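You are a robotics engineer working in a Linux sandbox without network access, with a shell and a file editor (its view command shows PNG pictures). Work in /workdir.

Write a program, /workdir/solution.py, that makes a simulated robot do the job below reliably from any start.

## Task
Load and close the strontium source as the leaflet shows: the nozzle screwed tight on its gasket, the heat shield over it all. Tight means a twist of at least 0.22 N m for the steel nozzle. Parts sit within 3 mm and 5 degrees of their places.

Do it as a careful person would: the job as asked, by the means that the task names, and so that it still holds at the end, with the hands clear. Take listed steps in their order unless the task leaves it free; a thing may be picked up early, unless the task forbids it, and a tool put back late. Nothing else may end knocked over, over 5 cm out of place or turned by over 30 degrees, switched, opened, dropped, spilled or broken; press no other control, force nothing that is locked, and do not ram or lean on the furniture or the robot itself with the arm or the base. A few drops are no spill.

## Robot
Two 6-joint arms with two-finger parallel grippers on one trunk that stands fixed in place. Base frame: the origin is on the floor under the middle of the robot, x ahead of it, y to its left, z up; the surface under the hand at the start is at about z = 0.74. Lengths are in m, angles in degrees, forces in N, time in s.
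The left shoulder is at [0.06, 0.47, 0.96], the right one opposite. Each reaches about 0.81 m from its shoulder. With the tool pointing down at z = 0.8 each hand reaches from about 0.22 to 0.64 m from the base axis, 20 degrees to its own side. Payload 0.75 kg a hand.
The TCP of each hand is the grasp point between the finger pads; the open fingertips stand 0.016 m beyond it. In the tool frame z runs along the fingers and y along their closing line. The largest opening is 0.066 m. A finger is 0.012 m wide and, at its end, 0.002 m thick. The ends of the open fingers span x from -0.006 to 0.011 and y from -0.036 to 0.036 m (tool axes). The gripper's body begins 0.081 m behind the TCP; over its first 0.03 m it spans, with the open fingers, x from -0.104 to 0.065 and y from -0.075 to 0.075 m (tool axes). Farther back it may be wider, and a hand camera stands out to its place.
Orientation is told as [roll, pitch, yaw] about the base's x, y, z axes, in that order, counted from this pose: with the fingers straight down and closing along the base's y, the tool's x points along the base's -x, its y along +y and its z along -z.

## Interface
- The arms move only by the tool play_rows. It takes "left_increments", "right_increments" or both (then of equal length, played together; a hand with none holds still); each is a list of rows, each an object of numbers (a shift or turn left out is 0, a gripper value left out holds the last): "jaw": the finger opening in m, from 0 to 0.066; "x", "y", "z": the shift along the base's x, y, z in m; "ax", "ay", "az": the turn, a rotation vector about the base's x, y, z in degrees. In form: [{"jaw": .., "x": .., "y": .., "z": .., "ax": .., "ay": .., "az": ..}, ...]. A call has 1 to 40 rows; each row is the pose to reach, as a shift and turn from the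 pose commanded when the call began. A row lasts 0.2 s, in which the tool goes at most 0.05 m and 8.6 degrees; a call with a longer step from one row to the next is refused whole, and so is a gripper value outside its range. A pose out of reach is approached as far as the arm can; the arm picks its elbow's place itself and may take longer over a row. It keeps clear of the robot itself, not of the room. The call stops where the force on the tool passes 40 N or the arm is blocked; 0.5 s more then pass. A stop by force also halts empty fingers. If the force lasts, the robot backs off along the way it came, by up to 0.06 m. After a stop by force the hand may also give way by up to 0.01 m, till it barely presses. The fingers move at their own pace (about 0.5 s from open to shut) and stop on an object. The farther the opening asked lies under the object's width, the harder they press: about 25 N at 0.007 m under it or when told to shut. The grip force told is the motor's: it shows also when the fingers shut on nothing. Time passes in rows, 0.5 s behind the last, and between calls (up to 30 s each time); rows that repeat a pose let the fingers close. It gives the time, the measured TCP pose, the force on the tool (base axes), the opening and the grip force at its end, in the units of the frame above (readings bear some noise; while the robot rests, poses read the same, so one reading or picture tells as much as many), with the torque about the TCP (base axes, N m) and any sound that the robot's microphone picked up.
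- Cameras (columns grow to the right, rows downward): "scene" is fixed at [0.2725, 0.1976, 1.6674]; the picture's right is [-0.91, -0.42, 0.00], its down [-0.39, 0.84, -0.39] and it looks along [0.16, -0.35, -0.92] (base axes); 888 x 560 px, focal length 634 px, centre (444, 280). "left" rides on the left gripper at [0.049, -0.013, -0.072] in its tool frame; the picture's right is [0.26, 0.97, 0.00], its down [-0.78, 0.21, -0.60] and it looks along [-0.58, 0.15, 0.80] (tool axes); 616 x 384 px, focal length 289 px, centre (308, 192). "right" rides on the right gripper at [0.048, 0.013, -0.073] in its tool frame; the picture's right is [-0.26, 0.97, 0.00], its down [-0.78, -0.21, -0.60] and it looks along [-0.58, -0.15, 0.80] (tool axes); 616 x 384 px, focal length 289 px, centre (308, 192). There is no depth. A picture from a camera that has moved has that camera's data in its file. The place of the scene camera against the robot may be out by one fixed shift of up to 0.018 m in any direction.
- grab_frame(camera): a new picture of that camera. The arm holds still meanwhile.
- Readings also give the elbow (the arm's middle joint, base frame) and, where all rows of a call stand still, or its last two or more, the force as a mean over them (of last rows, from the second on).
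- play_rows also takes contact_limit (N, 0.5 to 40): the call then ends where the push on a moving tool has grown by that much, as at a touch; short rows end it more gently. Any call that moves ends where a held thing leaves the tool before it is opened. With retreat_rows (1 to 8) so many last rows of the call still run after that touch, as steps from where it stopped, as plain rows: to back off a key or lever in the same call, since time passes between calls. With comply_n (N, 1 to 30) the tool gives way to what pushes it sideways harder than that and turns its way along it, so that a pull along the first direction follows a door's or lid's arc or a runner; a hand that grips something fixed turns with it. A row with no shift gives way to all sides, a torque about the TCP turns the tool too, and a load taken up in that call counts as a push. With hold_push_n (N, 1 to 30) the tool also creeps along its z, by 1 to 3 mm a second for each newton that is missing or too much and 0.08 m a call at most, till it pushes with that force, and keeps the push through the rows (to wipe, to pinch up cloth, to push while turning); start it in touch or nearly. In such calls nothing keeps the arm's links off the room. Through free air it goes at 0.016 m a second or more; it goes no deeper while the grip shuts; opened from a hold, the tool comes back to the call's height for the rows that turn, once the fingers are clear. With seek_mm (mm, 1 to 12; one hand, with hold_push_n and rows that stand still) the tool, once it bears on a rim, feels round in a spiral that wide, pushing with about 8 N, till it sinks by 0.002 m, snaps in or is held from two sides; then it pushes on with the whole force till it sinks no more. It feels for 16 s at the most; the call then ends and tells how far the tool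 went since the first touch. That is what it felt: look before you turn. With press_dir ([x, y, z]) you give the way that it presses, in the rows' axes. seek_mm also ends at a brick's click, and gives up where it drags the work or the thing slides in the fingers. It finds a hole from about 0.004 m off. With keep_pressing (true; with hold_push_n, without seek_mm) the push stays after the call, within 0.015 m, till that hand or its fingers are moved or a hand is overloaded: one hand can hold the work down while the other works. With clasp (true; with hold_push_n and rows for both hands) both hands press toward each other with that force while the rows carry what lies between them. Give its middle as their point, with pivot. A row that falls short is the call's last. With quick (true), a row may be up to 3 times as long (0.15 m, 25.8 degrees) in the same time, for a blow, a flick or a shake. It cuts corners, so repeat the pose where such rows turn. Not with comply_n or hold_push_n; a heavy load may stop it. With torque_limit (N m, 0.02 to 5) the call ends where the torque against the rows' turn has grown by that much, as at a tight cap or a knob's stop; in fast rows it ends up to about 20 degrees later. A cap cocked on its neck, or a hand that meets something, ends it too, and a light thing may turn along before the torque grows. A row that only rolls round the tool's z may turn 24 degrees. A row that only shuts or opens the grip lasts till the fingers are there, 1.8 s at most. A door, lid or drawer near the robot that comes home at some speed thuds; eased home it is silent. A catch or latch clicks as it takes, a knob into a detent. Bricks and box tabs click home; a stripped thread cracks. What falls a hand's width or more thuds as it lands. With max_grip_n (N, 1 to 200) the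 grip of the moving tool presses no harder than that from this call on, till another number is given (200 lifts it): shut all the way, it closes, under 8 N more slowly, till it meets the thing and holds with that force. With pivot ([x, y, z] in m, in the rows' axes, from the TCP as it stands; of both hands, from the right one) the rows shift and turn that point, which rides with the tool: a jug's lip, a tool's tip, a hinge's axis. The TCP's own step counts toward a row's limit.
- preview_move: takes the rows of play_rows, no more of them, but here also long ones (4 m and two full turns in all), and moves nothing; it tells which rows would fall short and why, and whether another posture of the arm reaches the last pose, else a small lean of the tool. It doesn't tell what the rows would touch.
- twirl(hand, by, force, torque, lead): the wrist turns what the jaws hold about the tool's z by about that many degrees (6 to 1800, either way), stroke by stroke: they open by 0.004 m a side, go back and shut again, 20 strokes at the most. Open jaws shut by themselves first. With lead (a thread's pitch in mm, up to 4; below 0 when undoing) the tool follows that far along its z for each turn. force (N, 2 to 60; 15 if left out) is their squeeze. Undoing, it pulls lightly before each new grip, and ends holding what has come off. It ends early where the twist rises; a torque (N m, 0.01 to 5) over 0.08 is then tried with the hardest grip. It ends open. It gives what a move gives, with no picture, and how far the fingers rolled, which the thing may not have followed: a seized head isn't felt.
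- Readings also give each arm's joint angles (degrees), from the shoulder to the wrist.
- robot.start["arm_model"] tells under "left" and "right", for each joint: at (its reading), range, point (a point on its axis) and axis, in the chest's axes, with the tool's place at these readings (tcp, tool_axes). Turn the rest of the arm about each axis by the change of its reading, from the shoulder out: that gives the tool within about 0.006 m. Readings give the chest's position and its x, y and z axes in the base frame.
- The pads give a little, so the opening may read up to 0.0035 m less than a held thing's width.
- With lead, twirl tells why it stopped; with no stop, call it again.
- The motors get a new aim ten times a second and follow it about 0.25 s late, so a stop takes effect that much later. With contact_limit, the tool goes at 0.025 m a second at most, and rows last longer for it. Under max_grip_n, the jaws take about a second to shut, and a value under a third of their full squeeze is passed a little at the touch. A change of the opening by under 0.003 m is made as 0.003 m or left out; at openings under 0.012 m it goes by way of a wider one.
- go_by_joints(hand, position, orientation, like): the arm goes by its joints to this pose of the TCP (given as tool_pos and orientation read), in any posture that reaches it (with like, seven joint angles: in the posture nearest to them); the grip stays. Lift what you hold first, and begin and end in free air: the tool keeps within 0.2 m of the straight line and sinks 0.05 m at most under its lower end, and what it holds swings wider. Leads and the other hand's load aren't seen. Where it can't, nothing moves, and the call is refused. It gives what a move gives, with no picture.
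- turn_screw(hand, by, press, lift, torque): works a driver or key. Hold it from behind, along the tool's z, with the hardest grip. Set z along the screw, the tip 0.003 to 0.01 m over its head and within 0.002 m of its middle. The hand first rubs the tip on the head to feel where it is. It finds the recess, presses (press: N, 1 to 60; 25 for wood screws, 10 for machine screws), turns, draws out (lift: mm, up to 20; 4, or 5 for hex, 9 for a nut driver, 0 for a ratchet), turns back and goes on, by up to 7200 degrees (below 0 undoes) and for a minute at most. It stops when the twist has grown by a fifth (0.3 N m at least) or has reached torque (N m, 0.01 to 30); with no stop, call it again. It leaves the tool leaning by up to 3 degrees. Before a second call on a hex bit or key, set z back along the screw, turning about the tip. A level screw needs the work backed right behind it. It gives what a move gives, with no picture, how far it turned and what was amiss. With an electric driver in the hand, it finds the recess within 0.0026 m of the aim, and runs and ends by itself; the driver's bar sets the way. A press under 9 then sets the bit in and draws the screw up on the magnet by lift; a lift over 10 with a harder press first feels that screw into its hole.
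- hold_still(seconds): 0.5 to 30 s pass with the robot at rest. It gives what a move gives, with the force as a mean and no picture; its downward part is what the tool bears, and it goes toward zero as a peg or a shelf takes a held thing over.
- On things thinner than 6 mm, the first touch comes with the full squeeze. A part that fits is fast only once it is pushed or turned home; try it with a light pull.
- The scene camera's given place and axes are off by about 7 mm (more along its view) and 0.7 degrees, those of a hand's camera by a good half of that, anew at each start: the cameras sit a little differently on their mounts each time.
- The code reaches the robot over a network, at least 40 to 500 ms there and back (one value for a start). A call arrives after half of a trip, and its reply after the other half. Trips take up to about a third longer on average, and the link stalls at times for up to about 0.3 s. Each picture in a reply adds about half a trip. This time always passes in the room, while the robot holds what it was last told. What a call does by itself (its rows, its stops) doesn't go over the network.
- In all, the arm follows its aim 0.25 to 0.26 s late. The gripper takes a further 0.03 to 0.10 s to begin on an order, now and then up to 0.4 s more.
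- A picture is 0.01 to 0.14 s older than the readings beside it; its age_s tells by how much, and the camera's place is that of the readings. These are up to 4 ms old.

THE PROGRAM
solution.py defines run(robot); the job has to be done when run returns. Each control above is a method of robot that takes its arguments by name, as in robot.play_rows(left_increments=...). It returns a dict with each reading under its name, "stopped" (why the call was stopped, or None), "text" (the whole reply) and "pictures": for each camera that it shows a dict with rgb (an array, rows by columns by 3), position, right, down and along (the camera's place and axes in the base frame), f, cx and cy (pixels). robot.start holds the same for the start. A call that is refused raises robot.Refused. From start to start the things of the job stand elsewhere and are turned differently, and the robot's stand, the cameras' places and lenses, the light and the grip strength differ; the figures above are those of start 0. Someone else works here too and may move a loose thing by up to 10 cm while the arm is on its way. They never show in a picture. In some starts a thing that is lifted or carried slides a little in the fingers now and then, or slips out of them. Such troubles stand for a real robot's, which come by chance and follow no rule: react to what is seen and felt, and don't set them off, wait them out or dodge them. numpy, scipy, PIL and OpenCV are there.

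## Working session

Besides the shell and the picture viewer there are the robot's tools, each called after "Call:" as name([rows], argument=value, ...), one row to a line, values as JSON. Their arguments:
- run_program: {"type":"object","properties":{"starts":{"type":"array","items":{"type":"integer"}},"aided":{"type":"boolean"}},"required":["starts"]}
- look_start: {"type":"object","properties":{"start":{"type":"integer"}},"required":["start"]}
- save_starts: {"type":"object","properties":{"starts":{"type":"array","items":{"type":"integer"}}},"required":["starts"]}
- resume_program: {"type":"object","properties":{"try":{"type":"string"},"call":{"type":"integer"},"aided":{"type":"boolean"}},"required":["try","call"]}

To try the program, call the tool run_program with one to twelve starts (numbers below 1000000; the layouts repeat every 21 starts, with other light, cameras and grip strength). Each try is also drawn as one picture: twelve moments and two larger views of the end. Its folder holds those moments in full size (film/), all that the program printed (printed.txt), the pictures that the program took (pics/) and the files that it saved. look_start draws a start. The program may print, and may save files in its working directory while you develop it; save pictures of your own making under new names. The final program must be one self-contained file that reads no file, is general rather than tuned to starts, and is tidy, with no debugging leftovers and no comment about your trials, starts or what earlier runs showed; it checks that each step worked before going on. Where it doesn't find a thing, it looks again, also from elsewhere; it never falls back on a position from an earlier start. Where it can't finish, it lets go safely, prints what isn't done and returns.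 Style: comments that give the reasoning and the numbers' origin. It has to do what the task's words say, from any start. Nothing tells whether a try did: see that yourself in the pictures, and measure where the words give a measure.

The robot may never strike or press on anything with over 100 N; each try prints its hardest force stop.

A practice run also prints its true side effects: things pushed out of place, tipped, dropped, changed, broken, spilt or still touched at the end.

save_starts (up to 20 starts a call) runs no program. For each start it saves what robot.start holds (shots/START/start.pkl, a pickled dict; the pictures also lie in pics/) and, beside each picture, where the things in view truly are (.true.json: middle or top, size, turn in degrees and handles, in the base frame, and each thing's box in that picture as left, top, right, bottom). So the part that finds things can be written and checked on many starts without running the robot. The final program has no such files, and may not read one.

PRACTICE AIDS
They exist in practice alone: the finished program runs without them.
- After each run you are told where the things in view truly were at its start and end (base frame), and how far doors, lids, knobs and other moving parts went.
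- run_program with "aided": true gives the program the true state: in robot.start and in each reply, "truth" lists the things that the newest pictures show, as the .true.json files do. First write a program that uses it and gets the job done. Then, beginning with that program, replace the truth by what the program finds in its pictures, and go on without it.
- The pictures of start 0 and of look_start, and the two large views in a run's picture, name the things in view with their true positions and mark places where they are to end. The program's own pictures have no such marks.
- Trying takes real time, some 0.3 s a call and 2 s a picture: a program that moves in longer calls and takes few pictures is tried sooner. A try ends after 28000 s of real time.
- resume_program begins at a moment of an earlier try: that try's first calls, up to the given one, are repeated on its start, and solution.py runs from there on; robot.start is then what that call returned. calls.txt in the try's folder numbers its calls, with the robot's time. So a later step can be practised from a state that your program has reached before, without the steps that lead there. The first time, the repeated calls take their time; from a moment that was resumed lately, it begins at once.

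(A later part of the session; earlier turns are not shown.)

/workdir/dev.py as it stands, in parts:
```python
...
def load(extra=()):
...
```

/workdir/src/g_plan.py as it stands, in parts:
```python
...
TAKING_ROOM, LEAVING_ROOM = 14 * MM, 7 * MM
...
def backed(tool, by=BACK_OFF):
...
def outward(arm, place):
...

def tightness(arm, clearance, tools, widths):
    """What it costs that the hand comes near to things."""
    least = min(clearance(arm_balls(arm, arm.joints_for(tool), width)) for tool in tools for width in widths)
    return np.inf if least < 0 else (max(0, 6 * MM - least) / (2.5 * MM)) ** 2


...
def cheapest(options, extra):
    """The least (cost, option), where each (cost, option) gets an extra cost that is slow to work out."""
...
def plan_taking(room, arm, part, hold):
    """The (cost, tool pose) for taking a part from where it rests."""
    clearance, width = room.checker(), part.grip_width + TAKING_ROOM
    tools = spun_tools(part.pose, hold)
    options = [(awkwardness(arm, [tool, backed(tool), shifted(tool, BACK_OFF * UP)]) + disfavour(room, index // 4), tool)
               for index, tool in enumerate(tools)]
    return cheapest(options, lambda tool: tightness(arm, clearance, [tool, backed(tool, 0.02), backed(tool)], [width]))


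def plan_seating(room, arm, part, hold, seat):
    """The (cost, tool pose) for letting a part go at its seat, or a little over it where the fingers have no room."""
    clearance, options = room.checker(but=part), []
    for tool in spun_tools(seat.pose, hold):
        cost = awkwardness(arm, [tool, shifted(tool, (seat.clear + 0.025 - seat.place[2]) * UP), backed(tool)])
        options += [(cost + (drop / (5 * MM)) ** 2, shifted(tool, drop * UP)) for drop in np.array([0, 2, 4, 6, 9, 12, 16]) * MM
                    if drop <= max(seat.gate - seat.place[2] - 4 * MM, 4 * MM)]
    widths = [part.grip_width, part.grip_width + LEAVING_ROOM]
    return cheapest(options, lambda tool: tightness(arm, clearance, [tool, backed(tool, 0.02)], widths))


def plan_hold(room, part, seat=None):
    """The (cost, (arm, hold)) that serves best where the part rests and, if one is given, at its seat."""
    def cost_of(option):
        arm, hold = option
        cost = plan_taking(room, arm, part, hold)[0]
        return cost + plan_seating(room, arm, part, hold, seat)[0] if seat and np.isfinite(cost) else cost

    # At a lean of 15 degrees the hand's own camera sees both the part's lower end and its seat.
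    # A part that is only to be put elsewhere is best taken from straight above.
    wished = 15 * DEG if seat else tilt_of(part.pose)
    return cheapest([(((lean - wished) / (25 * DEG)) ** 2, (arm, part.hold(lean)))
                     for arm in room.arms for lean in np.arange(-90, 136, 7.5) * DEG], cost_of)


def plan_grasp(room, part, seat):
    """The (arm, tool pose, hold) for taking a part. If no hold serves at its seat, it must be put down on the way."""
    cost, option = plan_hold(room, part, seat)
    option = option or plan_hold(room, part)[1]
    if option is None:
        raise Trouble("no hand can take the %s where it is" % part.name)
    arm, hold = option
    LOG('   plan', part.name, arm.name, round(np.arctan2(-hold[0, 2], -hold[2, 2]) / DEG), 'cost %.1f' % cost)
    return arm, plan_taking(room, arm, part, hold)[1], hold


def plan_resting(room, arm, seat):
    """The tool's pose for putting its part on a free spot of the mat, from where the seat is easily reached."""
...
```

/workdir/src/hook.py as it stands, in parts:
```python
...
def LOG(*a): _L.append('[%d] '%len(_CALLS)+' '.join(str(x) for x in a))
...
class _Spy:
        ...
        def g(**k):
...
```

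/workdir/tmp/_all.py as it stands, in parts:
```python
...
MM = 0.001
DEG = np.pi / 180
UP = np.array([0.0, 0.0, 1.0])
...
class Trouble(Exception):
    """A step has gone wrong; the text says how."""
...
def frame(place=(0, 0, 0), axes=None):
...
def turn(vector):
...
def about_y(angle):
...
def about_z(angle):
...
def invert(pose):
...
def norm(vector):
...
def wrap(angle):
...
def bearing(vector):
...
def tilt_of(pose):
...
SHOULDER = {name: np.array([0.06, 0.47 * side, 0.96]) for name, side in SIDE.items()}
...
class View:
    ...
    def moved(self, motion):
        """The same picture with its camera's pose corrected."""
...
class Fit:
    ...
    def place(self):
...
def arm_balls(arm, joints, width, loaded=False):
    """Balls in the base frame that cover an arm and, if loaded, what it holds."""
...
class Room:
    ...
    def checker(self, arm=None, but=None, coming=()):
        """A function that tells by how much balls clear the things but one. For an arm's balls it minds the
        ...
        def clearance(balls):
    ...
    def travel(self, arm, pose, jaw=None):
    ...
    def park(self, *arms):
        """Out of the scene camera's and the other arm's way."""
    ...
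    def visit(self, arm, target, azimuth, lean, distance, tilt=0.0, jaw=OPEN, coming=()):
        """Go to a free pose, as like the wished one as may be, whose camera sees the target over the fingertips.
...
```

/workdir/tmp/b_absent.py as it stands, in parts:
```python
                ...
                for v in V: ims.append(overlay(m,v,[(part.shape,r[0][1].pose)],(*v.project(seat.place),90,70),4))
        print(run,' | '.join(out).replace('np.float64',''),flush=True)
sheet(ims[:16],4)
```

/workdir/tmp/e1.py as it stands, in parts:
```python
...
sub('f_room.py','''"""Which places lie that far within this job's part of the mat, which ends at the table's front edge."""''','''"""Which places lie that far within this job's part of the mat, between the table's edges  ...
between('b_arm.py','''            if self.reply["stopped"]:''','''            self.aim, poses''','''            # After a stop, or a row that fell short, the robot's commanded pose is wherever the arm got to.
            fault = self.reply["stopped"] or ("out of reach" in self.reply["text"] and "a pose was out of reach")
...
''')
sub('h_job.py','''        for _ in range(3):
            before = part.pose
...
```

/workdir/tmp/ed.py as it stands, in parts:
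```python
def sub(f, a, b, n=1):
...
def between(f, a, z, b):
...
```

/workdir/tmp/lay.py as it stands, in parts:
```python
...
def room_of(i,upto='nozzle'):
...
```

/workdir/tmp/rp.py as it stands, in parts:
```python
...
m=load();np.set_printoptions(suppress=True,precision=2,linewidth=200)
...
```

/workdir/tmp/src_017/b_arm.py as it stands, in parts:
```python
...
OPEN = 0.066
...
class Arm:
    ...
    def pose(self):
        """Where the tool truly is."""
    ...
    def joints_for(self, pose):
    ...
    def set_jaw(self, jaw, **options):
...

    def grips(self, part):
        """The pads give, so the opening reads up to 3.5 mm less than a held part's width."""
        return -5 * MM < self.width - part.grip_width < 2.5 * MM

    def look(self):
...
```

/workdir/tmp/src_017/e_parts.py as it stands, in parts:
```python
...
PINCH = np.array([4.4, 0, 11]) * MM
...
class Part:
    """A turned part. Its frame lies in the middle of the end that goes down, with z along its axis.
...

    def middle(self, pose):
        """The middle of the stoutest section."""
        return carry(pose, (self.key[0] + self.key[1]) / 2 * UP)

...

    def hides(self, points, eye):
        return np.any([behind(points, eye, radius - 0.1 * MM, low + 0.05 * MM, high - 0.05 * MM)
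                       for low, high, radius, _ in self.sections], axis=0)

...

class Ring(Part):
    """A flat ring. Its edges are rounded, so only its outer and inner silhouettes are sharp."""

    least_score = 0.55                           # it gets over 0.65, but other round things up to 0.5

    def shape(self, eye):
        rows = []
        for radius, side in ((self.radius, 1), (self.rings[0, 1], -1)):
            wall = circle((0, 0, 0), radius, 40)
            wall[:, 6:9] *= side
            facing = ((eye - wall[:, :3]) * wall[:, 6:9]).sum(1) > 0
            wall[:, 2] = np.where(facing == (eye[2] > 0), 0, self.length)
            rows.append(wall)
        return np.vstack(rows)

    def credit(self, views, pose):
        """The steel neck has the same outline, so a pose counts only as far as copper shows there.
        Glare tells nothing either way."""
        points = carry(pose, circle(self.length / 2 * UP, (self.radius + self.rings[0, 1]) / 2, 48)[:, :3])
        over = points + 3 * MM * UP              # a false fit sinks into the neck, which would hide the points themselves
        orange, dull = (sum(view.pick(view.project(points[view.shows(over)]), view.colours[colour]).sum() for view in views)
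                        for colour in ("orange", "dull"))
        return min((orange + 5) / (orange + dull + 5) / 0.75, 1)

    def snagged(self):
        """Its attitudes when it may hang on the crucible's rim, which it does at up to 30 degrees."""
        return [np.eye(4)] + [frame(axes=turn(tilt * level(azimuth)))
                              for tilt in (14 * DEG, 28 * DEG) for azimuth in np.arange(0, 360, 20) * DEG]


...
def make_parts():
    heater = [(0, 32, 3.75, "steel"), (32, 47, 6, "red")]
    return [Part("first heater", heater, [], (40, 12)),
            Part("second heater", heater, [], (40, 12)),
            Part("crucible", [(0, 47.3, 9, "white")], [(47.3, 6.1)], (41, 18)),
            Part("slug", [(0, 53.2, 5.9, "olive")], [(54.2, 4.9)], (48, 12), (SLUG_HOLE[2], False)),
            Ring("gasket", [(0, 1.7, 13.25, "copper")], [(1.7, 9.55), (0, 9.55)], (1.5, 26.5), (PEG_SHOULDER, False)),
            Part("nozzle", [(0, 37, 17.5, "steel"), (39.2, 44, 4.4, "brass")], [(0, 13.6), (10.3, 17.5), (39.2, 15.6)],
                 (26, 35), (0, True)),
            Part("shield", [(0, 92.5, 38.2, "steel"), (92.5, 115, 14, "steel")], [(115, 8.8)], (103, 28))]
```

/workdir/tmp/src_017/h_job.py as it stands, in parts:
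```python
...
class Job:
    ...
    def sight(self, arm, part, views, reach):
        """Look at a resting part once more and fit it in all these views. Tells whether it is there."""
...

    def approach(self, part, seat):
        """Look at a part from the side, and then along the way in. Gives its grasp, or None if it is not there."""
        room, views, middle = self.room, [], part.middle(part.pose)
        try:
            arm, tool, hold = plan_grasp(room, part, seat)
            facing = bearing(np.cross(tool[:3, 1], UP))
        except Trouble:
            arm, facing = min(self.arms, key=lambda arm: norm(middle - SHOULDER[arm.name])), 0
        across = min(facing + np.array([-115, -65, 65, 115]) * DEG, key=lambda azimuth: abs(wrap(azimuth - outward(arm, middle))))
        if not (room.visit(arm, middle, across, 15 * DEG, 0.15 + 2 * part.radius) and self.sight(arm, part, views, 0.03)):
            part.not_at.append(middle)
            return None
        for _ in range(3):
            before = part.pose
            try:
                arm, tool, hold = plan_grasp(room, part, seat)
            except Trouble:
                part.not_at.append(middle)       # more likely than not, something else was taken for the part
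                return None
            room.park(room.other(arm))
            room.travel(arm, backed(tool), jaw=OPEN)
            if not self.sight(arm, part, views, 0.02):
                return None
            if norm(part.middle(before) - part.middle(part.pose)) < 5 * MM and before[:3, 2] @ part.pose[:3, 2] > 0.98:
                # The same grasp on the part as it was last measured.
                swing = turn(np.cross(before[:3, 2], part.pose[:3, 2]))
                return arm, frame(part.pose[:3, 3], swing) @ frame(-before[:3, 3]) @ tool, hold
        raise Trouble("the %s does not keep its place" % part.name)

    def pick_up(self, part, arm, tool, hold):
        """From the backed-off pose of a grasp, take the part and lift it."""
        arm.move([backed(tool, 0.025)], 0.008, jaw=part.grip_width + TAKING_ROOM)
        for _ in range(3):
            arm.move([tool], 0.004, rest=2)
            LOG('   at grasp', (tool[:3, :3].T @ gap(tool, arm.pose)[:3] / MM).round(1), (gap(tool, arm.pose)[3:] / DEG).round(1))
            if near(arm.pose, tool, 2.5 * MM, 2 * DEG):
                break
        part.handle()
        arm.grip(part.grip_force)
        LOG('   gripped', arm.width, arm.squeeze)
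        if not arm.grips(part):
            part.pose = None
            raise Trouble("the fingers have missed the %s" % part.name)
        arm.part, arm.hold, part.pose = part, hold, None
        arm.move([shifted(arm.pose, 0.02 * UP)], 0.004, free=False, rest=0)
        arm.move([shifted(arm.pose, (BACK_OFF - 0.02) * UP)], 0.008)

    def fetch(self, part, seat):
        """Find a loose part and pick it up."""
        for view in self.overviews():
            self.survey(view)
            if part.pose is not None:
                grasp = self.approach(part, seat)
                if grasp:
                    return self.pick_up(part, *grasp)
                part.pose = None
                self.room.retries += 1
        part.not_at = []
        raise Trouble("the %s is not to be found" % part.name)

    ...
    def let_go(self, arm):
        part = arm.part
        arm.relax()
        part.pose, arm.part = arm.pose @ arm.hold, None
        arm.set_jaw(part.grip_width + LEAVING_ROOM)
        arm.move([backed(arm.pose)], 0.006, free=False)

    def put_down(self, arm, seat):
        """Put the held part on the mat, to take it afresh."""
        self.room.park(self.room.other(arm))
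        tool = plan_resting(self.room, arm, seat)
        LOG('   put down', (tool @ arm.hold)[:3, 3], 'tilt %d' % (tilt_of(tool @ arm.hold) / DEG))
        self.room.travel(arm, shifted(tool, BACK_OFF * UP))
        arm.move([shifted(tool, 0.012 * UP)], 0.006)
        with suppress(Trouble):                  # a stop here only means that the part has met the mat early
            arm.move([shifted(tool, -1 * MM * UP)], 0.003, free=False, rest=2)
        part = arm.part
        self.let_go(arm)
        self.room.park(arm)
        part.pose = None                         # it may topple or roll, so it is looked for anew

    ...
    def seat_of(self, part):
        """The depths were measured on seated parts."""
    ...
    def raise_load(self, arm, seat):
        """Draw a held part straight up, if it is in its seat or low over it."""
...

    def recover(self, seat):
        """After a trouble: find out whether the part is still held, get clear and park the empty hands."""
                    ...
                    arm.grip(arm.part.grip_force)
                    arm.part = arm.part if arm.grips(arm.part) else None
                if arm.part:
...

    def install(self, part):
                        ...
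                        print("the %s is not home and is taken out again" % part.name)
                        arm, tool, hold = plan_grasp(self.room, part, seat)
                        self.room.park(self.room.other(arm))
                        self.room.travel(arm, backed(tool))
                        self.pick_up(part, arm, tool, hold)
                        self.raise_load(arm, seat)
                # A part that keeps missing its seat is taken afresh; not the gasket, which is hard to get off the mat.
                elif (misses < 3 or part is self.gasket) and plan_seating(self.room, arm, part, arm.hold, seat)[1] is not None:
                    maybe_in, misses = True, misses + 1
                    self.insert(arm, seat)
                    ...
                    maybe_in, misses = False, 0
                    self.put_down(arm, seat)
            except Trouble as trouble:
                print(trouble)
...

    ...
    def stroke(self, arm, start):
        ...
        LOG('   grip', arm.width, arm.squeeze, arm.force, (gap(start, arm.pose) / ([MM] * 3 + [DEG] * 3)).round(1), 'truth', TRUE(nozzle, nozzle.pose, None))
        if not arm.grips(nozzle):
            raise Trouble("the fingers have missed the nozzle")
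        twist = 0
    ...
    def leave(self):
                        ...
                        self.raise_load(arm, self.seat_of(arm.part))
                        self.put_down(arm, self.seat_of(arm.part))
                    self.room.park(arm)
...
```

```bash
cd /workdir/tmp; python3 - <<'E'
from ed import *
sub('b_arm.py','''    def grips(self, part):
        """The pads give, so the opening reads up to 3.5 mm less than a held part's width."""
        return -5 * MM < self.width - part.grip_width < 2.5 * MM
''','''    def grips(self, width):
        """The pads give, so the opening reads up to 3.5 mm less than a held part's width."""
        return -5 * MM < self.width - width < 2.5 * MM
''')
sub('e_parts.py','''    def hides(self, points, eye):''','''    def spare_holds(self):
        """Further holds, which only serve to get it out of a tight place."""
        return []

    def width(self, hold):
        """The fingers' opening at this hold."""
        return self.grip_width

    def hides(self, points, eye):''')
sub('e_parts.py','''class Ring(Part):''','''class Nozzle(Part):
    """It lies on its side, so a neighbour may leave no room for a finger beside its middle."""

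    BARREL = 39.2 * MM                           # its length without the brass tip

    def spare_holds(self):
        """Nearer to either end, or by the two end faces, with the fingertips 5 mm short of the brass tip."""
        along = [self.hold(lean) @ frame(shift * MM * UP) for lean in np.arange(-135, 136, 15) * DEG for shift in (-6, 8, 16)]
        ends = [frame([13.5 * MM, 0, self.BARREL / 2], about_y(-np.pi / 2) @ about_z(roll)) for roll in (-np.pi / 2, np.pi / 2)]
        return along + [invert(pinch @ frame(-PINCH)) for pinch in ends]

    def width(self, hold):
        return self.BARREL if abs(hold[1, 2]) > 0.7 else self.grip_width


class Ring(Part):''')
sub('e_parts.py','''            Part("nozzle", [(0, 37, 17.5, "steel"), (39.2, 44, 4.4, "brass")], [(0, 13.6), (10.3, 17.5), (39.2, 15.6)],
                 (26, 35), (0, True)),''','''            Nozzle("nozzle", [(0, 37, 17.5, "steel"), (39.2, 44, 4.4, "brass")], [(0, 13.6), (10.3, 17.5), (39.2, 15.6)],
                   (26, 35), (0, True)),''')
sub('g_plan.py','room.checker(), part.grip_width + TAKING_ROOM','room.checker(), part.width(hold) + TAKING_ROOM')
sub('g_plan.py','widths = [part.grip_width, part.grip_width + LEAVING_ROOM]','widths = [part.width(hold), part.width(hold) + LEAVING_ROOM]')
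sub('g_plan.py','''    return cheapest(options, lambda tool: tightness(arm, clearance, [tool, backed(tool, 0.02), backed(tool)], [width]))
''','''    return cheapest(options, lambda tool: tightness(arm, clearance, [(tool, width), (backed(tool, 0.02), width), (backed(tool), OPEN)]))
''')
sub('g_plan.py','''    return cheapest(options, lambda tool: tightness(arm, clearance, [tool, backed(tool, 0.02)], widths))
''','''    return cheapest(options, lambda tool: tightness(arm, clearance, itertools.product([tool, backed(tool, 0.02)], widths)))
''')
sub('g_plan.py','''def tightness(arm, clearance, tools, widths):
    """What it costs that the hand comes near to things."""
    least = min(clearance(arm_balls(arm, arm.joints_for(tool), width)) for tool in tools for width in widths)
''','''def tightness(arm, clearance, states):
    """What it costs that the hand comes near to things in these states (tool pose, opening)."""
    least = min(clearance(arm_balls(arm, arm.joints_for(tool), width)) for tool, width in states)
''')
sub('g_plan.py','''    return cheapest([(((lean - wished) / (25 * DEG)) ** 2, (arm, part.hold(lean)))
                     for arm in room.arms for lean in np.arange(-90, 136, 7.5) * DEG], cost_of)
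''','''    holds = [(((lean - wished) / (25 * DEG)) ** 2, part.hold(lean)) for lean in np.arange(-90, 136, 7.5) * DEG]
    holds += [] if seat else [(4, hold) for hold in part.spare_holds()]
    return cheapest([(cost, (arm, hold)) for arm in room.arms for cost, hold in holds], cost_of)


def in_the_way(room, part, seat, others):
    """The other part, if there is one, but for which this one could go straight to its seat, or else at all."""
    for goal in (seat, None):
        if plan_hold(room, part, goal)[1]:
            return None
        for other in others:
            emptier = copy.copy(room)
            emptier.parts = [one for one in room.parts if one is not other]
            if plan_hold(emptier, part, goal)[1]:
                return other
    return None
''')
sub('h_job.py','jaw=part.grip_width + TAKING_ROOM','jaw=part.width(hold) + TAKING_ROOM')
sub('h_job.py','''        if not arm.grips(part):
            part.pose = None''','''        if not arm.grips(part.width(hold)):
            part.pose = None''')
sub('h_job.py','''        if not arm.grips(part):
            raise''','''        if not arm.grips(part.grip_width):
            raise''')
sub('h_job.py','arm.set_jaw(part.grip_width + LEAVING_ROOM)','arm.set_jaw(part.width(arm.hold) + LEAVING_ROOM)')
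sub('h_job.py','arm.grips(arm.part) else','arm.grips(arm.part.width(arm.hold)) else')
sub('h_job.py','arm.grips(nozzle)','arm.grips(nozzle.grip_width)')
between('h_job.py','    def approach(self, part, seat):','    def pick_up(','''    def approach(self, part, seat):
        """Look at a part from the side, and then along the way in. Gives (part, arm, tool pose, hold) for
        taking it, or for taking another part that is in the way; None if either is not there."""
        room, views, middle = self.room, [], part.middle(part.pose)
        grasp = plan_grasp(room, part, seat)
        arm = grasp[0] if grasp else min(self.arms, key=lambda arm: norm(middle - SHOULDER[arm.name]))
        facing = bearing(np.cross(grasp[1][:3, 1], UP)) if grasp else 0
        across = min(facing + np.array([-115, -65, 65, 115]) * DEG, key=lambda azimuth: abs(wrap(azimuth - outward(arm, middle))))
        if not (room.visit(arm, middle, across, 15 * DEG, 0.15 + 2 * part.radius) and self.sight(arm, part, views, 0.03)):
            return part.dismiss()
        # Slug and gasket stay on their stands, which are not to be moved.
        others = [one for one in self.parts if one.pose is not None and one not in (part, self.slug, self.gasket, *self.seated)]
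        other = seat and in_the_way(room, part, seat, others)
        if other:
            LOG('   in the way', other.name)
            return self.approach(other, None)
        for _ in range(3):
            before, grasp = part.pose, plan_grasp(room, part, seat)
            if not grasp:
                print("no hand can take the %s where it seems to be" % part.name)
                return part.dismiss()
            arm, tool, hold = grasp
            room.park(room.other(arm))
            room.travel(arm, backed(tool), jaw=OPEN)
            if not self.sight(arm, part, views, 0.02):
                part.pose = None
                return None
            if norm(part.middle(before) - part.middle(part.pose)) < 5 * MM and before[:3, 2] @ part.pose[:3, 2] > 0.98:
                # The same grasp on the part as it was last measured.
                swing = turn(np.cross(before[:3, 2], part.pose[:3, 2]))
                return part, arm, frame(part.pose[:3, 3], swing) @ frame(-before[:3, 3]) @ tool, hold
        raise Trouble("the %s does not keep its place" % part.name)

''')
sub('e_parts.py','''    def middle(self, pose):''','''    def dismiss(self):
        """Something else was taken for it, or it has been moved: it is to be looked for elsewhere."""
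        self.not_at.append(self.middle(self.pose))
        self.pose = None

    def middle(self, pose):''')
sub('h_job.py','''        """Find a loose part and pick it up."""''','''        """Find a loose part and pick it up, or first another one that is in its way."""''')
sub('h_job.py','''                    return self.pick_up(part, *grasp)
                part.pose = None
''','''                    return self.pick_up(*grasp)
''')
sub('g_plan.py','''    """The (arm, tool pose, hold) for taking a part. If no hold serves at its seat, it must be put down on the way."""
    cost, option = plan_hold(room, part, seat)
    option = option or plan_hold(room, part)[1]
    if option is None:
        raise Trouble("no hand can take the %s where it is" % part.name)
''','''    """The (arm, tool pose, hold) for taking a part, or None. If no hold serves at its seat, it must be put down on the way."""
    cost, option = plan_hold(room, part, seat)
    option = option or plan_hold(room, part)[1]
    if option is None:
        return None
''')
sub('h_job.py','''                        arm, tool, hold = plan_grasp(self.room, part, seat)
                        self.room.park(self.room.other(arm))
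                        self.room.travel(arm, backed(tool))
                        self.pick_up(part, arm, tool, hold)
                        self.raise_load(arm, seat)
''','''                        self.take_out(part, seat)
''')
sub('h_job.py','''    def recover(self, seat):''','''    def take_out(self, part, seat):
        """Take up a part that sticks in its seat."""
        grasp = plan_grasp(self.room, part, seat)
        if not grasp:
            raise Trouble("no hand can take the %s out" % part.name)
        arm, tool, _ = grasp
        self.room.park(self.room.other(arm))
        self.room.travel(arm, backed(tool))
        self.pick_up(part, *grasp)
        self.raise_load(arm, seat)

    def recover(self, seat):''')
sub('h_job.py','''                elif (misses < 3 or part is self.gasket) and plan_seating(self.room, arm, part, arm.hold, seat)[1] is not None:
''','''                elif arm.part is part and (misses < 3 or part is self.gasket) \\
                        and plan_seating(self.room, arm, part, arm.hold, seat)[1] is not None:
''')
sub('h_job.py','''                    self.put_down(arm, seat)
            except''','''                    self.put_down(arm)
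            except''')
sub('h_job.py','''    def put_down(self, arm, seat):
        """Put the held part on the mat, to take it afresh."""
        self.room.park(self.room.other(arm))
        tool = plan_resting(self.room, arm, seat)
''','''    def put_down(self, arm):
        """Put the held part on the mat, to take it afresh."""
        self.room.park(self.room.other(arm))
        tool = plan_resting(self.room, arm, self.seat_of(arm.part))
''')
sub('h_job.py','self.put_down(arm, self.seat_of(arm.part))','self.put_down(arm)')
E
cat > mc2.py <<'E'
from lay import *
O=pickle.load(open('mc%s.pkl'%sys.argv[1],'rb'))
for i,tag,Np,Sp,a,b,e in O:
    J=room_of(i);N=J.nozzle;N.pose=Np;J.shield.pose=Sp;seat=J.seat_of(N);t=time.time()
    c=m.plan_hold(J.room,N,seat)[0]
    if np.isfinite(c): continue
    w=m.in_the_way(J.room,N,seat,[J.shield]);p=w or N;g=m.plan_grasp(J.room,p,None);r=None
    if g:
        arm,tool,hold=g;arm.part,arm.hold,P=p,hold,p.pose;p.pose=None
        try: T=m.plan_resting(J.room,arm,J.seat_of(p));p.pose=T@hold;r=((p.pose[:3,3]-J.room.source[:3,3]).round(2),round(m.tilt_of(p.pose)/DEG),round(m.plan_hold(J.room,N,seat)[0],1))
        except m.Trouble as x: r=str(x)
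    print(i,tag,np.round([a,b,e],1),'way',w and w.name,g and (g[0].name,'end' if abs(g[2][1,2])>.7 else 'side',round(180-m.tilt_of(g[1])/DEG)),r,'%.0fs'%(time.time()-t),flush=True)
E
export OMP_NUM_THREADS=1; python3 mc2.py 0 > mc0.txt & python3 mc2.py 1 > mc1.txt; wait; cat mc0.txt mc1.txt | sed 's/np.float64//; s/array//'
```

```text
3 nozzle [inf 4.9 0. ] way None ('right', 'side', 31) (([-0.08, -0.15, -0.06]), 90, (10.3)) 4s
7 base [inf inf inf] way None ('left', 'end', 15) (([ 0.07,  0.13, -0.06]), 90, (11.1)) 3s
7 shield [inf inf inf] way None ('left', 'end', 15) (([ 0.07,  0.13, -0.06]), 90, (11.1)) 3s
7 shield [inf inf inf] way None ('left', 'end', 15) (([ 0.07,  0.13, -0.06]), 90, (11.8)) 3s
7 shield [inf inf inf] way None ('left', 'end', 15) (([ 0.07,  0.13, -0.06]), 90, (11.1)) 3s
11 nozzle [inf inf inf] way None None None 3s
11 nozzle [ inf  inf 13.5] way shield ('right', 'side', 15) there is no place to put the shield down 1s
11 nozzle [inf inf inf] way None None None 4s
15 shield [inf inf 2.2] way shield ('right', 'side', 0) there is no place to put the shield down 1s
```

```bash
cd /workdir && wc src/*.py && cat build.sh && cat src/g_plan.py
```

```text
   171    732   5429 src/a_geom.py
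   217   1507  11664 src/b_arm.py
   373   2579  19571 src/c_vision.py
    52    346   2836 src/d_calib.py
   353   2765  19923 src/e_parts.py
   230   1828  13644 src/f_room.py
   173   1201   8423 src/g_plan.py
   529   3481  29670 src/h_job.py
    32    147   2106 src/hook.py
    54    136   3222 src/z_exp1.py
    35    113   2447 src/z_exp2.py
    34     77   1206 src/z_exp3.py
    32     64   1995 src/z_exp4.py
    26     85   1755 src/z_exp5.py
    26    129   1096 src/z_exp6.py
    31     97   1808 src/z_exp7.py
    13     27    283 src/z_main.py
    44    130  14640 src/z_res.py
  2425  15444 141718 total
#!/bin/sh
cd /workdir; cat src/[a-y]_*.py src/$1.py src/hook.py > solution.py; python3 -c "import ast;ast.parse(open('solution.py').read())"

# The fingers open by this much more than a part's width to take it, and to let it go.
TAKING_ROOM, LEAVING_ROOM = 14 * MM, 7 * MM
# The hand comes and goes along its fingers by this much, and lifts a part by as much.
BACK_OFF = 45 * MM
# A screwing stroke, which lies evenly about the line from the shoulder.
STROKE = 90 * DEG


class Seat:
    """Where a part goes. Heights are those of its lower end: where the close fit begins (gate),
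    and where it clears all that stands round the seat (clear)."""

    def __init__(self, pose, gate, clear):
        self.pose, self.place, self.gate, self.clear = pose, pose[:3, 3], gate, clear

    def at(self, height):
        return np.r_[self.place[:2], height]


def backed(tool, by=BACK_OFF):
    return shifted(tool, -by * tool[:3, 2])


def alike(hold, other):
    """Whether a plan that was made for one hold also serves for the other."""
    return near(invert(hold), invert(other), 7 * MM, 8 * DEG)


def outward(arm, place):
    return bearing(place - SHOULDER[arm.name])


def awkwardness(arm, tools):
    """What it costs to bring the tool to these poses: about 1 for a posture that is just comfortable."""
    costs = []
    for tool in tools:
        joints = arm.joints_for(tool)
        if ease(joints) < 1 * DEG:
            return np.inf
        costs.append((max(0, 25 * DEG - ease(joints)) / (10 * DEG)) ** 2 + (joints[3] / (70 * DEG)) ** 2 + (joints[5] / (90 * DEG)) ** 2)
    return max(costs)


def tightness(arm, clearance, states):
    """What it costs that the hand comes near to things in these states (tool pose, opening)."""
    least = min(clearance(arm_balls(arm, arm.joints_for(tool), width)) for tool, width in states)
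    return np.inf if least < 0 else (max(0, 6 * MM - least) / (2.5 * MM)) ** 2


def disfavour(room, index):
    """After each setback, another third of the options is favoured."""
    return room.retries > 0 and (index + room.retries) % 3 > 0


def cheapest(options, extra):
    """The least (cost, option), where each (cost, option) gets an extra cost that is slow to work out."""
    best = (np.inf, None)
    for cost, option in sorted(options, key=lambda pair: pair[0]):
        if cost >= best[0]:
            break
        best = min(best, (cost + extra(option), option), key=lambda pair: pair[0])
    return best


def spun_tools(pose, hold):
    """The tool's poses all round a part's axis."""
    return [pose @ frame(axes=about_z(spin)) @ invert(hold) for spin in np.arange(0, 360, 7.5) * DEG]


def plan_taking(room, arm, part, hold):
    """The (cost, tool pose) for taking a part from where it rests."""
    clearance, width = room.checker(), part.width(hold) + TAKING_ROOM
    tools = spun_tools(part.pose, hold)
    options = [(awkwardness(arm, [tool, backed(tool), shifted(tool, BACK_OFF * UP)]) + disfavour(room, index // 4), tool)
               for index, tool in enumerate(tools)]
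    return cheapest(options, lambda tool: tightness(arm, clearance, [(tool, width), (backed(tool, 0.02), width), (backed(tool), OPEN)]))


def plan_seating(room, arm, part, hold, seat):
    """The (cost, tool pose) for letting a part go at its seat, or a little over it where the fingers have no room."""
    clearance, options = room.checker(but=part), []
    for tool in spun_tools(seat.pose, hold):
        cost = awkwardness(arm, [tool, shifted(tool, (seat.clear + 0.025 - seat.place[2]) * UP), backed(tool)])
        options += [(cost + (drop / (5 * MM)) ** 2, shifted(tool, drop * UP)) for drop in np.array([0, 2, 4, 6, 9, 12, 16]) * MM
                    if drop <= max(seat.gate - seat.place[2] - 4 * MM, 4 * MM)]
    widths = [part.width(hold), part.width(hold) + LEAVING_ROOM]
    return cheapest(options, lambda tool: tightness(arm, clearance, itertools.product([tool, backed(tool, 0.02)], widths)))


def plan_hold(room, part, seat=None):
    """The (cost, (arm, hold)) that serves best where the part rests and, if one is given, at its seat."""
    def cost_of(option):
        arm, hold = option
        cost = plan_taking(room, arm, part, hold)[0]
        return cost + plan_seating(room, arm, part, hold, seat)[0] if seat and np.isfinite(cost) else cost

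    # At a lean of 15 degrees the hand's own camera sees both the part's lower end and its seat.
    # A part that is only to be put elsewhere is best taken from straight above.
    wished = 15 * DEG if seat else tilt_of(part.pose)
    holds = [(((lean - wished) / (25 * DEG)) ** 2, part.hold(lean)) for lean in np.arange(-90, 136, 7.5) * DEG]
    holds += [] if seat else [(4, hold) for hold in part.spare_holds()]
    return cheapest([(cost, (arm, hold)) for arm in room.arms for cost, hold in holds], cost_of)


def in_the_way(room, part, seat, others):
    """The other part, if there is one, but for which this one could go straight to its seat, or else at all."""
    for goal in (seat, None):
        if plan_hold(room, part, goal)[1]:
            return None
        for other in others:
            emptier = copy.copy(room)
            emptier.parts = [one for one in room.parts if one is not other]
            if plan_hold(emptier, part, goal)[1]:
                return other
    return None


def plan_grasp(room, part, seat):
    """The (arm, tool pose, hold) for taking a part, or None. If no hold serves at its seat, it must be put down on the way."""
    cost, option = plan_hold(room, part, seat)
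    option = option or plan_hold(room, part)[1]
    if option is None:
        return None
    arm, hold = option
    LOG('   plan', part.name, arm.name, round(np.arctan2(-hold[0, 2], -hold[2, 2]) / DEG), 'cost %.1f' % cost)
    return arm, plan_taking(room, arm, part, hold)[1], hold


def plan_resting(room, arm, seat):
    """The tool's pose for putting its part on a free spot of the mat, from where the seat is easily reached."""
    part, options = arm.part, []
    posts, space = np.vstack([room.posts(), [*room.source[:2, 3], 0.075, 0]]), part.length / 2 + 0.045
    for index, (reach, azimuth) in enumerate(itertools.product((0.34, 0.42, 0.5), -SIDE[arm.name] * np.arange(0, 81, 10) * DEG)):
        place = np.r_[(SHOULDER[arm.name] + reach * level(azimuth))[:2], TABLE]
        if room.on_mat(place, space) and min(room.over_leaflet(place), *(norm(posts[:, :2] - place[:2]) - posts[:, 2])) > space:
            # If it cannot be stood up, it lies with its lower end away from the arm: leaning outward, the hand can right it.
            for pose in (frame(place), shifted(part.lying(azimuth + np.pi), place)):
                cost, tool = plan_seating(room, arm, part, arm.hold, Seat(pose, pose[2, 3], pose[2, 3] + 0.02))
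                options.append((cost + disfavour(room, index), tool))

    def onward(tool):
        rested = copy.copy(part)
        rested.pose = tool @ arm.hold
        return min(plan_hold(room, rested, seat)[0], 100)

    tool = cheapest(sorted(options, key=lambda option: option[0])[:8], onward)[1]
    if tool is None:
        raise Trouble("there is no place to put the %s down" % part.name)
    return tool


def plan_turning(room, pinch):
    """The arm and the tool's pose that begin a screwing stroke: as upright as the arm reaches with ease."""
    for lean, arm in itertools.product(np.arange(0, 41, 1) * DEG, sorted(room.arms, key=lambda arm: norm(pinch - SHOULDER[arm.name]))):
        tool = frame(pinch, tool_axes(outward(arm, pinch) + STROKE / 2, lean)) @ frame(-PINCH)
        # At an elbow straighter than this, friction alone reads as 25 N and more at the tool.
        if arm.joints_for(tool)[2] > 42 * DEG and ease(arm.joints_for(backed(tool))) > 0:
            return arm, tool
    raise Trouble("no hand can turn the nozzle")


def swivelled(arm, axis, facing):
    """The joints that keep the pinch on an upright axis while the hand faces another way.

    Shoulder and elbow, which stick and jump, stay as they are. So the wrist keeps to its circle round the
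    waist, where that meets the line through the axis along the facing, and the hand leans to reach the axis.
    """
    shoulder, wrist = SHOULDER[arm.name], carry(arm.pose, -HAND * UP)
    along, aside = (about_z(-facing) @ (axis - shoulder))[:2]
    short = along - np.sqrt(norm((wrist - shoulder)[:2]) ** 2 - aside ** 2)
    axes = tool_axes(facing, np.arcsin((short + PINCH[0]) / (HAND + PINCH[2])))
    return arm.joints_for(frame(np.r_[axis[:2], wrist[2]] - short * level(facing) + HAND * axes[:, 2], axes))
```

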